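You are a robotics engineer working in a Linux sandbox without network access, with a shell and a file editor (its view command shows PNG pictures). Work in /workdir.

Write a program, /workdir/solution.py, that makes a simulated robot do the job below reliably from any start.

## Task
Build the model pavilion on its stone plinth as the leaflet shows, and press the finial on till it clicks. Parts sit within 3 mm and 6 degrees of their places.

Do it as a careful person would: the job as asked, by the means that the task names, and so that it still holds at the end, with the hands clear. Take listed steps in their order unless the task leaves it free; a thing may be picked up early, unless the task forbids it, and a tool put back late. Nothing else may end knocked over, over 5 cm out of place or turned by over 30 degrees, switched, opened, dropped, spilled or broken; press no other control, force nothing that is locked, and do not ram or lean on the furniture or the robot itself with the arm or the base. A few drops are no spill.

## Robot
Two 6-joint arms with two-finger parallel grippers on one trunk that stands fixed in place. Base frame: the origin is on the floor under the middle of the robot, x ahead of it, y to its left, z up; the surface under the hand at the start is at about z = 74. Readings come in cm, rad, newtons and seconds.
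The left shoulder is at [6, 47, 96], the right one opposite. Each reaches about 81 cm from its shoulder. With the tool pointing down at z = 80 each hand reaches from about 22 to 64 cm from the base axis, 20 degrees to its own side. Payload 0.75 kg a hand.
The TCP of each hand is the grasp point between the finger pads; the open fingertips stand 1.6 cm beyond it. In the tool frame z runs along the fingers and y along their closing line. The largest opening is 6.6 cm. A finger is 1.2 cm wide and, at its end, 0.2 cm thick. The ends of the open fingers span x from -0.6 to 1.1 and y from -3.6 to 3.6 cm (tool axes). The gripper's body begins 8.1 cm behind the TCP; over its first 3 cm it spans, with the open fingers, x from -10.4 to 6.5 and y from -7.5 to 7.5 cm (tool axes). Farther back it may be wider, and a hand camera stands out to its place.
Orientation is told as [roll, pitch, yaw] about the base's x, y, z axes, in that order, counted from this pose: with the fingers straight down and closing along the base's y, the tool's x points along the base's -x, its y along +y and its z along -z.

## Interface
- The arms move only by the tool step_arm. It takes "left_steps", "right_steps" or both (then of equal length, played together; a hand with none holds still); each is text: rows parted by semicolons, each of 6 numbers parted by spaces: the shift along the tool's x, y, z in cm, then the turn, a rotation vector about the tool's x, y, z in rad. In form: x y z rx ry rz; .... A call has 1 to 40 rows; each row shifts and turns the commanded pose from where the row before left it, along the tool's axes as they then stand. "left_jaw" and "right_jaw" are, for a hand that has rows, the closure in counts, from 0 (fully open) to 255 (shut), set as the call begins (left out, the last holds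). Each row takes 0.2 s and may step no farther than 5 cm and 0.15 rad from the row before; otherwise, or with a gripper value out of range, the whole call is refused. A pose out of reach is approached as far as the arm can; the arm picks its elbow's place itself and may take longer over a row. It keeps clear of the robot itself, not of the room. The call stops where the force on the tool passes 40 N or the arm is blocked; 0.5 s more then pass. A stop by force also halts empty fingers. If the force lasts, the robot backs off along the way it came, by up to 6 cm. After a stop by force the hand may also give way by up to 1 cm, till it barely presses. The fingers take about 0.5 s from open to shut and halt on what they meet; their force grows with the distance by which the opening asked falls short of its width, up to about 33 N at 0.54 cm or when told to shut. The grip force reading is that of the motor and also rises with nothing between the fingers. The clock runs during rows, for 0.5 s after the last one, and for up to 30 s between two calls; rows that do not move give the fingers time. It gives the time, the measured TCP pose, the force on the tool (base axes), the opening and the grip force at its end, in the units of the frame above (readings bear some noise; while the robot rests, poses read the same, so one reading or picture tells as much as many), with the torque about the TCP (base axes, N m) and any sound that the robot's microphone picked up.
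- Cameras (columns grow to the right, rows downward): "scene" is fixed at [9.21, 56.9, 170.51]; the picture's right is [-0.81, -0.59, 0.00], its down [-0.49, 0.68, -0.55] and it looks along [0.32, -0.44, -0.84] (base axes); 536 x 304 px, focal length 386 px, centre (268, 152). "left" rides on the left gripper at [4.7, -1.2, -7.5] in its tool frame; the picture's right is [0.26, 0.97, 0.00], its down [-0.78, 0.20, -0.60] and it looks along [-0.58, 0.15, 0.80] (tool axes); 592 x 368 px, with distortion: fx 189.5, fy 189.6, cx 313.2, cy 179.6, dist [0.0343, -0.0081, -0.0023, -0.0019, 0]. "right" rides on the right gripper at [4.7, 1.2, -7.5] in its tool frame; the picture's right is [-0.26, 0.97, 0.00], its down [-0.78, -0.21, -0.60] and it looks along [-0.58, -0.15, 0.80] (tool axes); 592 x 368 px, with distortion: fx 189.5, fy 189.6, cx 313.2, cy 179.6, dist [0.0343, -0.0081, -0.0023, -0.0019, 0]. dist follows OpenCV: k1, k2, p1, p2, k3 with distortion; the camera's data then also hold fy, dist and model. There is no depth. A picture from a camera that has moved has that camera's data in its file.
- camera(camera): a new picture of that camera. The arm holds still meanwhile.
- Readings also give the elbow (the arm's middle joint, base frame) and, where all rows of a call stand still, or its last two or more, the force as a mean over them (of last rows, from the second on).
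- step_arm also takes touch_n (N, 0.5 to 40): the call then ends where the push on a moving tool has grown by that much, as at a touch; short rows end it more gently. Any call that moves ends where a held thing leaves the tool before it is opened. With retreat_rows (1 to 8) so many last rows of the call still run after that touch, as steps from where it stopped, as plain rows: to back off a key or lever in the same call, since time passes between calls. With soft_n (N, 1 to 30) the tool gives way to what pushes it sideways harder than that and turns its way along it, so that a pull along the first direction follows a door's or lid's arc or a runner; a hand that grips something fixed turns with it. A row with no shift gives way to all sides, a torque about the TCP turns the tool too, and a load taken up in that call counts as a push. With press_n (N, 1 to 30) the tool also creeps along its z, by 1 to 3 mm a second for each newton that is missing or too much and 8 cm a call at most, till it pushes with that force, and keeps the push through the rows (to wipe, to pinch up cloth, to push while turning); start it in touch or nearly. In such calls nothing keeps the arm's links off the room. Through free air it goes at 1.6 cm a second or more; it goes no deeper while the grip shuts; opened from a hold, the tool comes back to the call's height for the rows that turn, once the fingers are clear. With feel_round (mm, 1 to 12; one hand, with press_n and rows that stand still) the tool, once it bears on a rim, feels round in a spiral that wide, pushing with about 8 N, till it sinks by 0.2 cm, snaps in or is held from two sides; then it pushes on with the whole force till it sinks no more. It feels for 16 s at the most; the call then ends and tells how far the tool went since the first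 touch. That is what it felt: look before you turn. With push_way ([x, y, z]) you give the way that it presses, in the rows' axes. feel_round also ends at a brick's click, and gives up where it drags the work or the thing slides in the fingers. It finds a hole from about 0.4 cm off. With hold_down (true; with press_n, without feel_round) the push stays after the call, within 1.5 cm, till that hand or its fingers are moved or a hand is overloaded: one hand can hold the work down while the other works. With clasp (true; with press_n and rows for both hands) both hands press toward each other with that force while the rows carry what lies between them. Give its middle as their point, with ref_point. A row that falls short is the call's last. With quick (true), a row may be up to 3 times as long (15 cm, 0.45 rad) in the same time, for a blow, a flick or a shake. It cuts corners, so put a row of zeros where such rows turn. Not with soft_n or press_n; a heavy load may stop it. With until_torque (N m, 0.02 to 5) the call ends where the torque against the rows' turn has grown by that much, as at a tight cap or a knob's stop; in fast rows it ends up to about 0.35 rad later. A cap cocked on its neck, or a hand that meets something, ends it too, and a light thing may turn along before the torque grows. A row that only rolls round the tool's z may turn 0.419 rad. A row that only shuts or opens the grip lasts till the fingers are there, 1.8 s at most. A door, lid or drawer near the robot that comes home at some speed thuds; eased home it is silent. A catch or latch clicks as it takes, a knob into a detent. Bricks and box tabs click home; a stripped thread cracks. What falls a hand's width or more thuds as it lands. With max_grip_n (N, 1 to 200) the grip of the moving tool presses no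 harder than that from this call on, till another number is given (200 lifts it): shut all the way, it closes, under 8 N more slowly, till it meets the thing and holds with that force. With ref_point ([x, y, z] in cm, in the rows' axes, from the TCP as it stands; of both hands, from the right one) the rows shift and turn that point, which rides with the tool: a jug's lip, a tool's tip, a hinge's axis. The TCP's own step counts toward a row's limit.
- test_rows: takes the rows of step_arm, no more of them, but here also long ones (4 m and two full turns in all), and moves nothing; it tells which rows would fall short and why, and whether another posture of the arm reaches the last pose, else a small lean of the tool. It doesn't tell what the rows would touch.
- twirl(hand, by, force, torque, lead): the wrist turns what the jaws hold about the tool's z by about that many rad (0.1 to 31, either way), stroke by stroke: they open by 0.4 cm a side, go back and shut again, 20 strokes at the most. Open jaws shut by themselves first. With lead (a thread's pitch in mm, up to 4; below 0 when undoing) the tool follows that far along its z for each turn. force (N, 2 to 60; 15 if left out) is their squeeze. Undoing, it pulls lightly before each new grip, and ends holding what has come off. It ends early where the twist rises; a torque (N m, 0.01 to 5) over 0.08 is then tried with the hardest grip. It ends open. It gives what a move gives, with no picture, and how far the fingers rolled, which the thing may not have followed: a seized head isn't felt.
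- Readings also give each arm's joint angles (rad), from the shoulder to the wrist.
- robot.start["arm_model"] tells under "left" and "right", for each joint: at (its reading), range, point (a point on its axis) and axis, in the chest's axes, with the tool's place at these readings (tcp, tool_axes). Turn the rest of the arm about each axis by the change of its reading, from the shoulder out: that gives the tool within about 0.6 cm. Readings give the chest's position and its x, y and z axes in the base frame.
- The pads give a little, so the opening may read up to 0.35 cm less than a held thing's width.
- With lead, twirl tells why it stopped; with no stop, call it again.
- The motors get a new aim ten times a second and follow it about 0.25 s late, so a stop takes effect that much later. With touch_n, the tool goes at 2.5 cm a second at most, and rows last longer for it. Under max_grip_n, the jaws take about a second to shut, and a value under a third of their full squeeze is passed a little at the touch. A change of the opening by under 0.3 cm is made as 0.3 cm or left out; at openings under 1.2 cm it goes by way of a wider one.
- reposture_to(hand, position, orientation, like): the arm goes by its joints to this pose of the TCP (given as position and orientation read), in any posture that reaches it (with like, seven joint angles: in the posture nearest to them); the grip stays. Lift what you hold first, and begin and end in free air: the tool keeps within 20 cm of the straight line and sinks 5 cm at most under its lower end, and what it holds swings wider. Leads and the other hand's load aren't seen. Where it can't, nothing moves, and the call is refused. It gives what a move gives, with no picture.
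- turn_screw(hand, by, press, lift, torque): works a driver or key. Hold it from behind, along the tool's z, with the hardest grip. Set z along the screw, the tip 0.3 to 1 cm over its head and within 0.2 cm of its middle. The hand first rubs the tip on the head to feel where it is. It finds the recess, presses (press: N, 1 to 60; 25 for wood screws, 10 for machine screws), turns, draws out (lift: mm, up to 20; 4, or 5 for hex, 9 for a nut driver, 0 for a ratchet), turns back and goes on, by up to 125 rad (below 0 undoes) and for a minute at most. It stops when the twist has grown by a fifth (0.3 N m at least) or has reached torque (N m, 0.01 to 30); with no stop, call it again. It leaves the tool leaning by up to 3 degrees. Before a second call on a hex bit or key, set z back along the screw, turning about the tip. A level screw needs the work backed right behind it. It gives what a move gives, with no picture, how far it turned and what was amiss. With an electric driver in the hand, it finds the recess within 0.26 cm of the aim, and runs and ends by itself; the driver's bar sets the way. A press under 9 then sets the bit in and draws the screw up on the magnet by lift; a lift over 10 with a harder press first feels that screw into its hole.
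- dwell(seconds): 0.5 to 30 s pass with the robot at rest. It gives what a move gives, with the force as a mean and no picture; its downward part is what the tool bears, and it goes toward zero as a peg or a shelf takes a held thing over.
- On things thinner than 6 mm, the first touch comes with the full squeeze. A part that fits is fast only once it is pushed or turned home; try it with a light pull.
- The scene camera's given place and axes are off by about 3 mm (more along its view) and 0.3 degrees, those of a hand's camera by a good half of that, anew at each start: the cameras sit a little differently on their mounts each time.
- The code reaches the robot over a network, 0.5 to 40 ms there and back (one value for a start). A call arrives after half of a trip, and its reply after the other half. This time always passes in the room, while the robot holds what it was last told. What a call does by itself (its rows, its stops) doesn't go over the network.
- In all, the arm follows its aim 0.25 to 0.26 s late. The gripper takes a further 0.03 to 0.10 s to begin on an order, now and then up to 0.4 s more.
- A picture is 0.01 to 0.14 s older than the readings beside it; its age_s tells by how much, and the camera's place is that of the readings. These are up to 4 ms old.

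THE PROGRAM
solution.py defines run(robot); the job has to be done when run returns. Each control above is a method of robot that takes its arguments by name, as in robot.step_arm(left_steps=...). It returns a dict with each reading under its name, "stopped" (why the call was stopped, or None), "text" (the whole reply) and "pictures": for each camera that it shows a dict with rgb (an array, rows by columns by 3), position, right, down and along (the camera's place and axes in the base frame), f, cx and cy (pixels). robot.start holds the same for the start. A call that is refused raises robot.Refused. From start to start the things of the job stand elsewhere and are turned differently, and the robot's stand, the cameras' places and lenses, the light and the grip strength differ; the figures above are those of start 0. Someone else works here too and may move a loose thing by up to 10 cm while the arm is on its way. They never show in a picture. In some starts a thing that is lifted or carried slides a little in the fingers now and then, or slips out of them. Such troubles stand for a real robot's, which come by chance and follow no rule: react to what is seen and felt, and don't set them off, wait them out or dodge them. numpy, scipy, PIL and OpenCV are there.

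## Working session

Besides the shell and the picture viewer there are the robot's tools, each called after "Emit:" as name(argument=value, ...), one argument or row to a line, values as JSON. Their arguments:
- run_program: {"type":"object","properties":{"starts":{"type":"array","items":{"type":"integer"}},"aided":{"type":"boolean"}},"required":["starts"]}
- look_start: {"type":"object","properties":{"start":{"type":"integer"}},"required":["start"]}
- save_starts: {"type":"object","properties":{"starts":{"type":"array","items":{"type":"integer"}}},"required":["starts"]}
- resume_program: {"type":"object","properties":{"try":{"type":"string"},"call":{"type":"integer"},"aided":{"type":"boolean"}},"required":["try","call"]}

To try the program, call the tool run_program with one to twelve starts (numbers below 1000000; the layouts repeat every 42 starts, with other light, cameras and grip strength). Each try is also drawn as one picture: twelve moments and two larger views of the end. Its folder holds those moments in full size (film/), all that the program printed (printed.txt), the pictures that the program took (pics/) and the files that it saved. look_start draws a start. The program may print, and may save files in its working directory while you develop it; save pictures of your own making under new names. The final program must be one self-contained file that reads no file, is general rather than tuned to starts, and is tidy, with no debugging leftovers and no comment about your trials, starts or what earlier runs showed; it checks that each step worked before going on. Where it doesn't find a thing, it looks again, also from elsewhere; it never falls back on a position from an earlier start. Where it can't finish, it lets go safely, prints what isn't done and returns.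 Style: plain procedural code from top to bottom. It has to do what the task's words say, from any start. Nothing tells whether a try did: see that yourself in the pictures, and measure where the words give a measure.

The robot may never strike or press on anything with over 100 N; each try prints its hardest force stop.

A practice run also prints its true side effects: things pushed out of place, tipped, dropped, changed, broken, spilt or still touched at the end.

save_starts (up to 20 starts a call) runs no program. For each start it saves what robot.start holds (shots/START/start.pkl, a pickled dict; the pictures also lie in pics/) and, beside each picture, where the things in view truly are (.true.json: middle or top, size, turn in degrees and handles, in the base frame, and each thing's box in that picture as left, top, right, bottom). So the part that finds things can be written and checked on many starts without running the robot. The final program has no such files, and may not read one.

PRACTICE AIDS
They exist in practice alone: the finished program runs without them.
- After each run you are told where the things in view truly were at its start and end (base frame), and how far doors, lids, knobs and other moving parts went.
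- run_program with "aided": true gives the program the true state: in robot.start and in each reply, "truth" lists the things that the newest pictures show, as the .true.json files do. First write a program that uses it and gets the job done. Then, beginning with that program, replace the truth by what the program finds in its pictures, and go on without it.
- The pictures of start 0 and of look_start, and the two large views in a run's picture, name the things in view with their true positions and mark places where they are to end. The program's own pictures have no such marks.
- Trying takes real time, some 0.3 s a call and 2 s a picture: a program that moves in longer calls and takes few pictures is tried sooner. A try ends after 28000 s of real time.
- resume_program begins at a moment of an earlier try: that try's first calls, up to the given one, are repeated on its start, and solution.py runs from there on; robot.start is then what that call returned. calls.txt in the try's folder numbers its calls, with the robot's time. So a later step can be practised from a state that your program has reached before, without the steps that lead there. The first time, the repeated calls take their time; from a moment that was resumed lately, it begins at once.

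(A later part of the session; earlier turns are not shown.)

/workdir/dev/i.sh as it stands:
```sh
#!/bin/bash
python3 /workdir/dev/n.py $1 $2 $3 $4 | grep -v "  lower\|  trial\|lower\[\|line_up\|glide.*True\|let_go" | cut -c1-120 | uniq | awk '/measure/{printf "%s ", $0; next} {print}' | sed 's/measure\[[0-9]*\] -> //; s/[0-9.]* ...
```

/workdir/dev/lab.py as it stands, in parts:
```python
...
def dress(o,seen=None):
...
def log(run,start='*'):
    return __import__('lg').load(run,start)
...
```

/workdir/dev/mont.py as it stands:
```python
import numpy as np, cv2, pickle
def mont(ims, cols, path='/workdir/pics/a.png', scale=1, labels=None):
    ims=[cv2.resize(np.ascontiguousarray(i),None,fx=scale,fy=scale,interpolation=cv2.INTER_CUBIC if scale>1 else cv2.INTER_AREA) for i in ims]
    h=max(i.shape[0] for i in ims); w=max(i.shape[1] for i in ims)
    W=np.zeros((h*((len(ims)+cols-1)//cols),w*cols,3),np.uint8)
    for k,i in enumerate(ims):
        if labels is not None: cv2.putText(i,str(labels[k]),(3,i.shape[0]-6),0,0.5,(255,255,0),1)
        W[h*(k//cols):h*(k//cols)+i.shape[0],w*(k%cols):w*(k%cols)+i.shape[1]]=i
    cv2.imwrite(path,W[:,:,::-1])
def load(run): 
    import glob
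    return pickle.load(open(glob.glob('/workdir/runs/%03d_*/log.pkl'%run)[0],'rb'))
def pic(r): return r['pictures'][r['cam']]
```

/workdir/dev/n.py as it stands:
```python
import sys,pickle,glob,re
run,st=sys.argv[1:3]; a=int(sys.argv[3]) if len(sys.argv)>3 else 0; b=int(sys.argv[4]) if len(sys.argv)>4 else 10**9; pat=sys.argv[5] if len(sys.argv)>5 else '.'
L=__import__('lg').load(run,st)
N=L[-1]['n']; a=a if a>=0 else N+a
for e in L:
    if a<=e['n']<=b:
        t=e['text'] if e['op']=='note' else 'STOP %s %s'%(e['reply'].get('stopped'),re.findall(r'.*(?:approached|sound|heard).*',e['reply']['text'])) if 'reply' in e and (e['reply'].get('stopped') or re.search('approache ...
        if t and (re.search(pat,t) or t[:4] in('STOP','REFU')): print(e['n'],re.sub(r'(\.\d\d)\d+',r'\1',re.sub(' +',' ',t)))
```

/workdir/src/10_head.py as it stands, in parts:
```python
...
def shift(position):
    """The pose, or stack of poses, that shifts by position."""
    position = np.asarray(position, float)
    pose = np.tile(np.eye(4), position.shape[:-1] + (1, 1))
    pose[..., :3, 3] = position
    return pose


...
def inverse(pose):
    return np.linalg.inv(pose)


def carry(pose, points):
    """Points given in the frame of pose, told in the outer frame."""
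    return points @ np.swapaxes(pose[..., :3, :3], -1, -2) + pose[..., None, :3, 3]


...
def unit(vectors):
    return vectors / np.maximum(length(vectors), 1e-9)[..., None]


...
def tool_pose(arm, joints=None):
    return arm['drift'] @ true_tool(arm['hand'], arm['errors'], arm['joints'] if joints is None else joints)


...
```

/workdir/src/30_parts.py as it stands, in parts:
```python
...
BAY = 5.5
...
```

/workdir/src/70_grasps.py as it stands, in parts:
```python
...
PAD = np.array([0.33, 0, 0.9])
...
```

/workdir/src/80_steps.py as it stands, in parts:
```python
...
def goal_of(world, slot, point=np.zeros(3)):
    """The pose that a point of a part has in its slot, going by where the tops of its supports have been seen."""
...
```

View /workdir/pics/a.png

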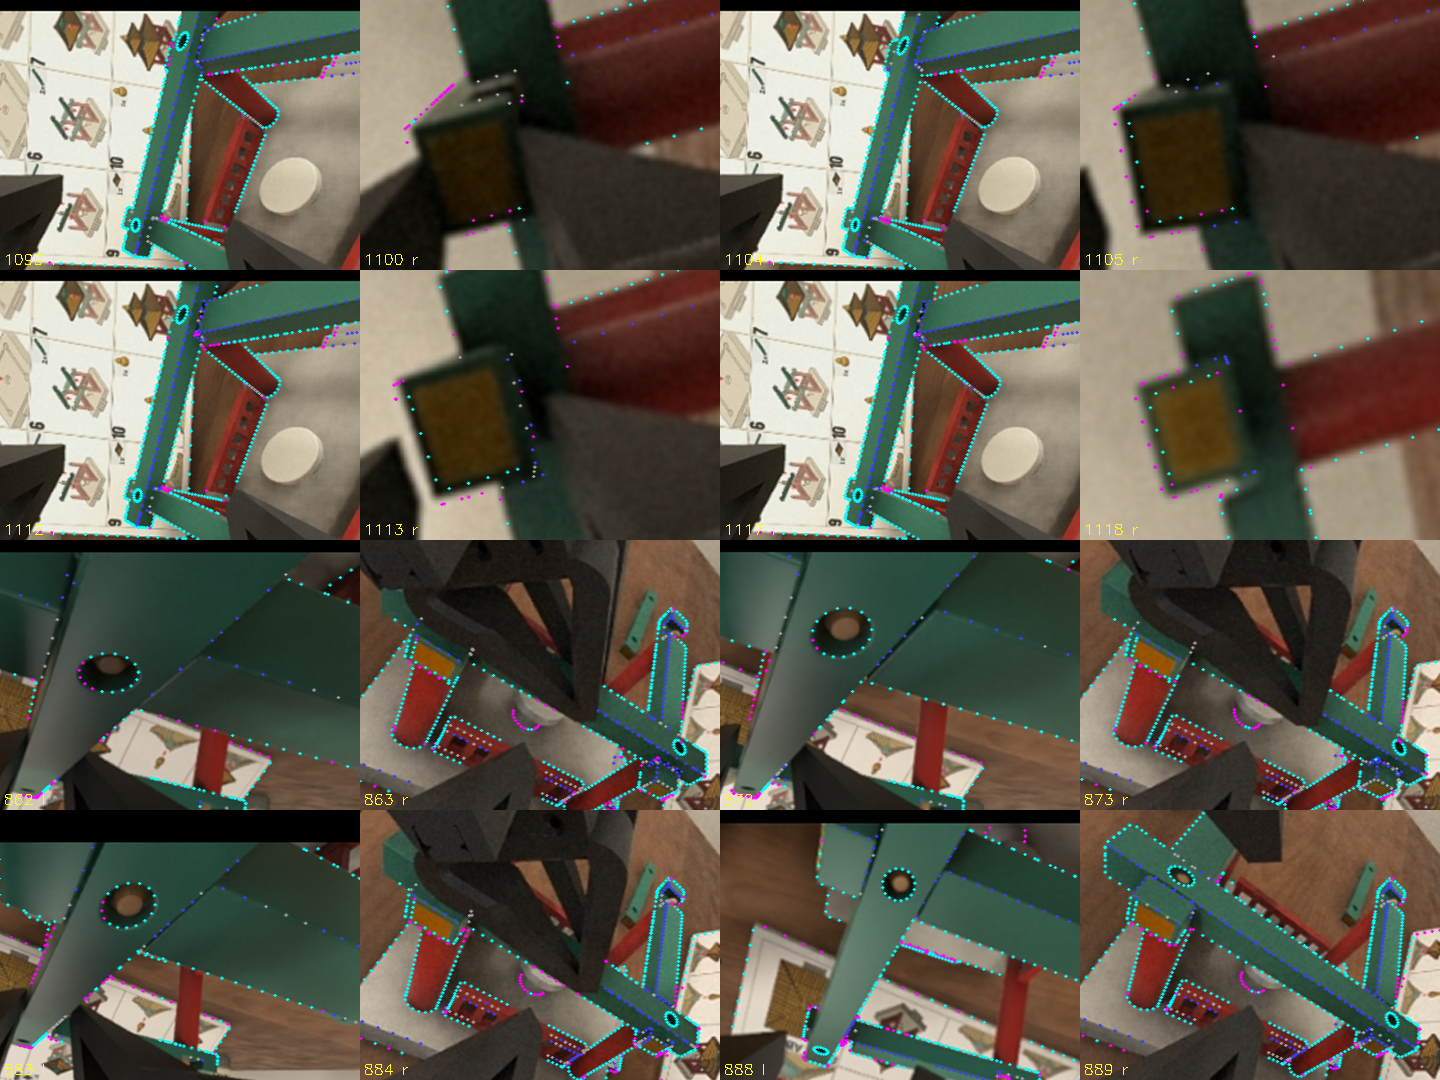

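```bash
cd /workdir/dev; cat > ub.py <<'E'
"""ub.py run starts: upper beams' ends (along, outward, up in mm) after being let go"""
exec(open('/workdir/dev/lab.py').read())
note=lambda *a:None
for st in sys.argv[2:]:
  L=log(int(sys.argv[1]),st); slot=None; line=''
  for e in L:
    if e['op']=='snap' and e['name']=='seat':
        slot=e['state'][1][1]; h=e['state'][1][0]['hand']
        if slot['kind']!=slot['support']: slot=None
    if e['op']=='note' and e['text'].startswith('seat['): slot=None
    if e['op']=='fit' and slot:
        w=dress(e['world']); part=w['things'][e['part']]; arm=w['arms'][h]; goal=goal_of(w,slot)
        out=unit((goal-w['plinth']['pose'])[:3,3]*[1,1,0]); R=np.c_[goal[:3,0],out,Z]; s=''
        for x in -BAY,BAY: s+='|'+' '.join('%5.1f'%v for v in 10*(part['pose']@shift([x,0,.7])-goal_of(w,slot,np.array([x,0,.7])))[:3,3]@R)
        pad=carry(inverse(part['pose'])@tool_pose(arm),PAD[None])[0]
        sway=10*(goal-w['plinth']['pose']@slot['place'])[:3,3]@R
        s='%s %d %s pad %s sway %s roll %.0f'%(st,e['n'],s,pad.round(1),sway[:2].round(1),1000*part['pose'][2,1])
        if arm['held']: line=s
        else: print(line+' held\n'*bool(line)+s); line=''
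E
python3 ub.py 31 18 19 20 4 1 15 21
```

```text
18 863 | -0.3  -0.4   1.1| -0.2  -0.3   7.8 pad [-0.  -0.   0.4] sway [0.8 0.3] roll -1 held
18 873 | -0.4   0.1   0.9| -0.3   0.5   7.9 pad [0.  0.  0.2] sway [0.5 0.5] roll -3
18 878 |  0.0  -0.5   0.2|  0.7   0.8   6.4 pad [-0.1 -0.1  0.1] sway [0.3 0.4] roll 11
18 884 |  0.3  -0.7   0.0|  0.9   7.7   5.9 pad [ 0.2 -0.2  0.1] sway [-0.8 -0.1] roll -21
18 889 | -0.1  -0.2   0.2| -0.2   8.9   7.3 pad [-3.7 -0.2 -4.7] sway [-1.   0.7] roll -19
18 976 |  0.2  -1.1   9.4| -0.2  -1.0  10.2 pad [-0.1 -0.   0.5] sway [0.7 0.3] roll -17 held
18 984 |  0.2  -0.4   0.2| -0.3   0.6   0.8 pad [-0.1 -0.  -0.3] sway [0.5 0.4] roll -20
18 989 |  0.4  -0.0  -0.3|  0.3  -0.1   0.1 pad [-4.5 -0.3 -4.5] sway [0.1 0.4] roll -14
18 1078 |  0.4  -5.1   7.0|  0.2  -4.5   6.9 pad [-0.  -0.   0.4] sway [ 1.  -0.6] roll 8 held
18 1085 | -0.0   0.2   0.2| -0.4   0.1   0.1 pad [ 0.1  0.  -0.3] sway [ 0.4 -0.2] roll -12
18 1090 | -0.1   0.6   0.0| -0.3   0.4  -0.1 pad [-1.9 -0.1 -6.3] sway [ 0.4 -0.2] roll -8
19 1100 | -0.0  -4.4   6.7| -0.6  -2.1   8.6 pad [7.8 0.3 0.8] sway [0.1 0.8] roll -6 held
19 1105 |  0.2  -3.4   5.7| -0.5  -0.6   5.3 pad [7.8 0.4 0.5] sway [-0.6  0.2] roll 83
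19 1109 |  0.1  -2.6   5.5| -0.1  -0.8   5.4 pad [7.9 0.2 0.5] sway [-0.5 -0. ] roll 87
19 1113 | -0.0  -2.8   5.9| -0.6   1.3   7.2 pad [7.9 0.5 0.8] sway [-0.5 -0.1] roll -15
19 1118 |  0.1  -3.4   6.5| -0.5   1.7   7.1 pad [13.7  2.3  0.3] sway [-0.5  0.1] roll -16
20 886 | -0.9  -4.1   6.5| -0.6  -4.3   7.1 pad [ 0.  -0.   0.4] sway [-1.2  0. ] roll 1 held
20 892 | -0.7   1.8  -1.3| -0.5   0.7   0.0 pad [ 0.  -0.1 -0.4] sway [-0.7 -0.1] roll 4
20 897 | -0.4   0.4   0.2| -0.3   0.6  -0.0 pad [ 4.9 -0.  -4.1] sway [-0.5  0.2] roll -7
20 1017 |  0.3  -5.2   8.0| -0.5  -3.3   7.2 pad [0.1 0.4 0.7] sway [ 1.8 -0.9] roll -38 held
20 1023 |  0.4  -5.0   6.8|  0.0  -2.6   6.5 pad [0.1 0.7 0.6] sway [ 0.8 -0.3] roll -99
20 1027 |  0.4  -4.9   6.9| -0.2  -2.8   6.5 pad [0.2 0.6 0.7] sway [ 1.1 -0.3] roll -101
20 1031 |  0.4  -4.9   7.1| -0.4  -2.9   6.6 pad [0.2 0.7 0.7] sway [ 1.  -0.4] roll -105
20 1036 |  0.5  -5.1   7.0| -0.1  -2.8   6.2 pad [ 0.4  6.6 -0.4] sway [ 1.2 -0.1] roll -108
4 1325 |  0.5  -2.5  11.3|  0.5  -2.3   8.0 pad [ 0.1 -0.4  0.7] sway [-0.8 -0.6] roll 0 held
4 1331 |  0.5  -3.5   6.8|  0.1  -2.4   6.9 pad [ 0.1 -0.7  0.5] sway [-0.8 -0.6] roll 89
4 1335 |  0.5  -3.4   6.8| -0.1  -2.1   6.9 pad [ 0.  -0.6  0.5] sway [-0.8 -0.5] roll 88
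4 1339 |  0.8  -3.6   6.6|  0.5   2.0   3.2 pad [ 0.1 -0.3  0.5] sway [-0.7 -0.9] roll 85
4 1344 |  0.7  -3.5   6.8|  0.8  -2.6   6.7 pad [ 3.  -5.9 -0.1] sway [-1.  -0.3] roll 94
4 1406 | -0.3  -4.2   7.8| -0.0  -4.8   6.8 pad [-0.1 -0.   0.4] sway [-3.2  0.4] roll 44 held
4 1412 |  0.2   0.4   0.1|  0.0   0.4   0.3 pad [-0.4 -0.2 -0.3] sway [-1.4 -0.1] roll 0
4 1417 |  0.1   0.4   0.1|  0.1   0.4   0.4 pad [ 3.  -0.3 -5.7] sway [-1.4  0.1] roll 6
4 1513 |  0.1  -3.0   6.9|  0.5  -5.8   7.3 pad [ 0.  -0.   0.4] sway [ 2.8 -1. ] roll 54 held
4 1518 | -0.3   0.3   0.2| -0.2   0.6   0.1 pad [ 0.3  0.2 -0.3] sway [ 1.  -0.1] roll -11
4 1523 | -0.1   0.5   0.1| -0.1   0.7  -0.0 pad [-3.3  0.1 -5.3] sway [1.2 0.4] roll -19
1 1246 |  0.4  -6.5   9.0|  0.5  -6.8   9.3 pad [-0.1 -0.   0.4] sway [ 0.3 -0.8] roll 34 held
1 1253 | -0.1   0.5  -0.0| -0.1   0.3  -0.1 pad [-0.   0.2 -0.3] sway [ 0.2 -0.5] roll -20
1 1258 |  0.1   0.6  -0.2|  0.1   0.3  -0.3 pad [-3.4 -0.  -5.6] sway [ 0.2 -0.5] roll -19
1 1405 | -0.3  -7.5   8.6| -0.1  -7.8   8.3 pad [-0.  -0.   0.5] sway [-2.3  0.3] roll 26 held
1 1412 |  0.2   0.3   0.0| -0.2   0.1  -0.2 pad [-0.3 -0.1 -0.2] sway [-0.2  0.1] roll 1
1 1417 |  0.2   0.2   0.1| -0.1   0.5  -0.2 pad [ 2.1 -0.  -6. ] sway [-0.1  0.1] roll 4
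15 651 | -0.7  -3.3   6.7| -0.8  -3.0   7.1 pad [-0.1  0.   0.4] sway [-0.2  0.6] roll 9 held
15 658 | -0.4   0.8  -0.2| -0.6   0.6  -0.5 pad [-0.2 -0.1 -0.3] sway [0.4 0.1] roll 25
15 663 | -0.4   0.3  -0.2| -0.2   0.8  -0.0 pad [ 3.3  0.1 -5.7] sway [0.3 0.3] roll 31
15 718 | -0.2  -1.6   7.9| -0.4  -2.2   7.3 pad [0.  0.  0.3] sway [-2.5 -0.7] roll 22 held
15 725 |  0.0   0.3   0.0|  0.2   0.6   0.2 pad [-0.2  0.2 -0.6] sway [-0.5 -0.4] roll -2
15 730 |  0.1   0.4   0.0|  0.4   0.2  -0.2 pad [ 3.2  0.4 -5.8] sway [-0.3 -0.2] roll 10
```

```bash
cd /workdir/dev; ./i.sh 31 21 850 1100 | grep -v travel | head -42;  ./i.sh 31 20 1060 1200 | grep -v travel
```

```text
853 [0.86 0.78 0.91] 853 height 0.01 [-0.38 -0.33 0.12 -0.85 -0.82 -4.14]
853 seat[820] right beam@ -> None
853 height 0.01 [-0.38 -0.33 0.12 -0.85 -0.82 -4.14]
853 fill[796] beam@ -> True
853 plan_for[853] [2] 0.00 -> plan(10.48 left beam@[53.6 24.5 75.4])
858 [0.99 1. ] 866 close_on[858] left beam@[53.6 24.5 75.4] 3.20 -> True
868 pick_up[853] plan(10.48 left beam@[53.6 24.6 78.2]) -> True
868 move_on [ inf 10.19 12.75]
871 [0.78 1. ] 871 grip [-0.64 -0.09 0.51 12.61 -2.63 7.99]
875 [0.82 1. 1. ] 878 close_on[875] right beam@[39.6 3. 85.8] 3.20 -> True
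881 hand_over[868] left -> True
881 move_on [ inf 8.69 inf]
886 [0.23 1. ] 886 grip [0. 0. 0. 0. 0. 0.]
890 [0.47 1. 1. ] 893 close_on[890] left beam@[44.7 12.8 90.4] 2.99 -> True
896 hand_over[881] right -> True
896 move_on [ 7.30 10.19 inf]
901 [0.85 1. ] 901 grip [ -0.42 0.96 -0.12 -19.24 -6.99 -1.45]
904 watch[902] left beam@ -> True
906 [0.86 0.71 0.83] 2 0 5.5 [ -0.91 3.07 -17.63 -40.29 29.22 25.80]
910 [0.84 0.74 0.81] 2 0 5.5 [ -0.35 1.05 -14.51 -3.89 -1.61 0.80]
923 [0.93 0.7 0.81] 2 2 5.5 [ -0.74 0.33 -5.61 -1.78 -32.35 -3.61]
928 [0.88 0.74 0.81] 2 0 5.5 [ 0.32 -1.15 -9.99 -3.65 -2.36 -5.01]
942 [0.89 0.69 0.83] 1 2 -5.5 [ -0.57 2.31 -11.61 3.70 -21.18 -1.58]
953 [0.91 0.7 0.84] 1 1 -5.5 [ 0.08 1.09 -9.34 -0.65 -28.8 -10.65]
957 [0.9 0.66 0.84] 2 0 5.5 [ 0.90 -1.67 -4.64 8.04 6.72 -7.78]
961 [0.92 0.67 0.8 ] 1 2 -5.5 [ 0.23 0.23 -7.27 -0.90 -6.38 24.73]
970 [0.91 0.63 0.83] 1 1 -5.5 [-0.34 1.56 -7.14 6.07 -6.53 23.32]
974 [0.87 0.66 0.84] 2 0 5.5 [ 0.01 -0.10 -4.43 1.09 2.39 -5.80]
983 [0.87 0.68 0.8 ] 2 2 5.5 [-0.47 0.38 -4.99 0.52 -3.13 5.30]
986 [0.91 0.74 0.81] 2 0 5.5 [-0.35 -0.99 -8.70 6.32 -0.49 -8.43 ]
992 [0.93 0.71 0.81] 1 2 -5.5 [ 0.80 1.02 -7.88 -6.25 -11.62 -14.02]
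1001 [0.93 0.73 0.83] 1 1 -5.5 [ 0.76 -0.85 -6.78 -13.17 0.76 -2.95 ]
1004 [0.92 0.68 0.84] 2 0 5.5 [-0.85 0.27 -4.86 -7.72 1.28 0.39]
1017 [0.93 0.71 0.83] 2 2 5.5 [-0.88 0.60 -7.74 -0.31 8.11 2.24]
1021 [0.89 0.72 0.83] 2 0 5.5 [ -0.57 -0.81 -10.17 -5.23 -4.57 -4.09]
1029 [0.91 0.66 0.82] 1 2 -5.5 [ 0.61 -0.13 -9.97 -9.16 -8.50 -11.25]
1038 [0.93 0.74 0.87] 1 1 -5.5 [-0.30 -1.87 -5.83 3.74 -3.27 -7.12]
1043 [0.9 0.65 0.84] 2 0 5.5 [-0.67 0.57 -4.76 1.66 2.65 5.52]
1047 [0.89 0.69 0.85] 1 2 -5.5 [ 0.03 -0.14 -7.63 2.42 -1.01 -8.66]
1056 [0.89 0.74 0.87] 1 1 -5.5 [-0.52 1.32 -6.45 3.52 -8.65 -4.14]
1061 [0.9 0.67 0.85] 2 0 5.5 [-1.06 1.81 -6.38 7.91 9.80 9.43]
1073 [0.89 0.67 0.84] 2 2 5.5 [-1.04 1.8 -7.02 13.67 15.38 13.63]
1062 find_in[1062] [6] beam@[ 46.9 -11.9 87.3] [18] 18 -> (beam@[ 46.9 -11.5 85.9] 0.70)
1062 seek[1036] beam@[ 46.9 -11.5 85.9] -> True
1062 plan_for[1062] [1] 1.00 -> plan(0.19 right beam@[ 46.9 -11.5 85.9])
1065 [0.78 1. ] 1071 close_on[1065] right beam@[ 46.7 -11.9 85.9] 2.99 -> True
1073 pick_up[1062] plan(0.19 right beam@[ 46.9 -11.9 88.8]) -> True
1073 move_on [0.04 inf inf]
1076 [0.77 1. ] 1076 grip [ -1.79 0.67 1.59 -4.60 -19.02 16.02]
1081 watch[1079] right beam@ -> True
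1083 [0.7 0.87 0.76] 2 0 -5.5 [ -1.53 5.04 -14.72 28.56 7.61 -55.11]
1086 [0.74 0.86 0.78] 2 0 -5.5 [ -0.06 1.10 -15.00 2.22 -12.28 -4.51]
1108 [0.72 0.87 0.81] 2 2 -5.5 [ 0.53 1.12 -8.28 -2.29 15.64 -8.65]
1112 [0.7 0.87 0.79] 2 0 -5.5 [-2.01 -0.34 -9.65 0.53 -0.25 2.94]
1125 [0.71 0.85 0.84] 2 2 -5.5 [ -0.12 -0.78 -7.86 10.02 -13.13 19.56 ]
1130 [0.7 0.87 0.79] 2 0 -5.5 [ 0.78 0.30 -9.25 4.17 5.82 -9.46]
1146 [0.73 0.88 0.86] 2 2 -5.5 [ 0.98 -0.51 -7.92 5.45 -6.14 -0.43]
1150 [0.72 0.86 0.84] 2 0 -5.5 [ 0.88 -0.10 -8.13 1.12 11.86 -8.43]
1162 [0.74 0.86 0.81] 2 2 -5.5 [ -1.33 0.00 -7.66 15.74 -31.82 12.76]
1166 [0.7 0.87 0.72] 2 0 -5.5 [-1.07 0.46 -8.64 -3.78 15.54 -7.71]
1175 [0.7 0.88 0.82] 2 2 -5.5 [ 1.36 -0.17 -7.73 3.70 17.10 5.12]
1179 [0.72 0.88 0.81] 2 0 -5.5 [ 2.33 0.63 -11.27 -0.04 -4.23 -18.39]
1197 [0.71 0.87 0.76] 2 2 -5.5 [ -0.86 1.81 -8.73 0.74 24.39 -16.08]
```

```bash
cd /workdir/dev; ./i.sh 31 18 1090 1150 | tail -n +5;  python3 n.py 31 15 770 810 | tail -n +5 | cut -c1-150
```

```text
1090 slanting_pick[1090] [1] -> plan(0.17 right large roof@[ 55.3 -14.6 74. ])
1090 plan_for[1090] [1] 0.00 -> plan(0.17 right large roof@[ 55.3 -14.6 74. ])
1092 travel[1090] left [ 0. -0.35 1.75 0. 1.45 0. ] -> True
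1094 travel[1090] right [ 0.49 0.67 1.32 0.27 0.89 -0.89] 6.60 -> True
1095 [0.95 1. ] 1100 close_on[1095] right large roof@[ 55.3 -14.7 74. ] 9.10 -> True
1102 pick_up[1090] plan(0.17 right large roof@[ 55. -14.7 76.6]) -> True
1102 move_on [inf inf inf]
1104 travel[1102] right [ 0.48 0.8 1.15 0.36 1.26 -1.81] -> True
1105 [0.92 1. ] 1105 grip [-1.33 0.20 0.07 -0.42 1.46 1.29]
1110 put_down[1102] right -> True
1110 set_aside[1102] right -> None
1110 slanting_pick[1110] [1] -> plan(0.17 right large roof@[ 50. -16. 74.])
1110 plan_for[1110] [1] 0.40 -> plan(0.17 right large roof@[ 50. -16. 74.])
1112 travel[1110] right [ 0.44 0.68 1.29 0.37 1.17 -1.63] 6.60 -> True
1113 [0.92 1. ] 1116 close_on[1113] right large roof@[ 50.1 -16. 74. ] 9.10 -> True
1118 pick_up[1110] plan(0.17 right large roof@[ 50. -16. 76.9]) -> True
1118 move_on [inf inf inf]
1120 travel[1118] right [ 0.72 0.61 1.51 -0.43 0.77 0.91] -> True
1121 [0.63 1. ] 1121 grip [ 1.31 0.03 -0.66 11.91 -4.11 21.63]
1129 put_down[1118] right -> True
1129 set_aside[1118] right -> None
1129 slanting_pick[1129] [1] -> plan(0.17 right large roof@[ 50. -16. 74.])
1129 plan_for[1129] [1] 0.80 -> plan(0.17 right large roof@[ 50. -16. 74.])
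1131 travel[1129] right [ 0.78 0.58 1.48 -0.48 0.94 1.22] 6.60 -> True
1132 [0.95 1. ] 1135 close_on[1132] right large roof@[ 49.9 -15.9 74. ] 9.10 -> True
1137 pick_up[1129] plan(0.17 right large roof@[ 50.1 -15.7 77.2]) -> True
1137 move_on [inf inf inf]
1139 travel[1137] right [ 0.39 0.67 1.41 0.29 0.8 -0.92] -> True
1140 [0.95 1. ] 1140 grip [ 3.50 0.14 -1.64 6.41 6.84 20.26]
1146 put_down[1137] right -> True
1146 set_aside[1137] right -> None
1146 slanting_pick[1146] [1] -> plan(0.17 right large roof@[ 56. -22. 74.])
1146 plan_for[1146] [1] 1.20 -> plan(0.17 right large roof@[ 56. -22. 74.])
1148 travel[1146] right [ 0.61 0.61 1.43 -0.45 0.91 1.05] 6.60 -> True
1149 [0.95 1. ] 770 seat[740] right large roof@ -> None 10.8s
770  height 0.06 [-1.94 0.12 0.20 2.40 8.92 -2.81]
770 fill[730] large roof@ -> True 11.3s
770 plan_for[770] [1] 0.00 -> plan(0.33 right lantern@[ 29.1 -28.9 74. ]) 0.1s
772 travel[770] left [ 0. -0.35 1.75 0. 1.45 0. ] -> True 0.2s
774 travel[770] right [0.63 0.08 2.29 0.04 0.78 2.44] 6.60 -> True 0.5s
775 measure[774] -> [0.8 1. ] 0.1s
778 glide[775] right 0.30 5.80 -> True 0.0s
779 glide[778] right 0.17 -> True 0.0s
780 close_on[775] right lantern@[ 29.1 -28.9 74. ] 5.80 -> True 0.0s
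781 glide[780] right -> True 0.0s
782 glide[781] right -> True 0.0s
782 pick_up[770] plan(0.33 right lantern@[ 28.9 -28.9 77. ]) -> True 0.5s
782  move_on [0.14 inf inf]
784 STOP stopped in row 7 (right hand): the held thing left the tool; the commanded pose is now the measured one ['heard: thud']
786 travel[784] right [ 0. -0.35 1.75 0. 1.45 0. ] -> True 0.1s
788 travel[784] left [-1. 0.72 1.17 -1.43 0.62 -2.77] 6.60 -> True 0.4s
792 travel[789] left [-1.73 1.02 0.7 1.4 1.16 0.43] 6.60 -> True 0.4s
795 travel[793] left [-0.91 0.81 0.88 -0.85 0.85 2.22] 6.60 -> True 0.3s
798 travel[796] left [ 0. -0.35 1.75 0. 1.45 0. ] -> True 0.1s
800 travel[796] right [ 1.85 0.14 2.25 -0.78 1.51 -2. ] 6.60 -> True 0.4s
803 travel[801] right [ 0.81 -0.98 2.49 0.05 1.21 -1.43] 6.60 -> True 0.2s
806 travel[804] right [ 1.02 0.04 1.69 -0.11 1.56 2.75] 6.60 -> True 0.3s
807 find_in[807] [6] lantern@[ 29.9 -27. 92.4] [18] 18 -> (lantern@[ 30.6 -30.7 77.6] 0.81) 2.1s
807 seek[784] lantern@[ 30.6 -30.7 77.6] -> True 4.4s
807 slanting_pick[807] [1] -> plan(inf None None) 0.1s
807 plan_for[807] [1] 0.40 -> plan(inf left lantern@[ 30.6 -30.7 77.6]) 0.5s
807 fill[770] lantern@ -> False 5.9s
809 travel[807] right [ 0. -0.35 1.75 0. 1.45 0. ] -> True 0.2s
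```

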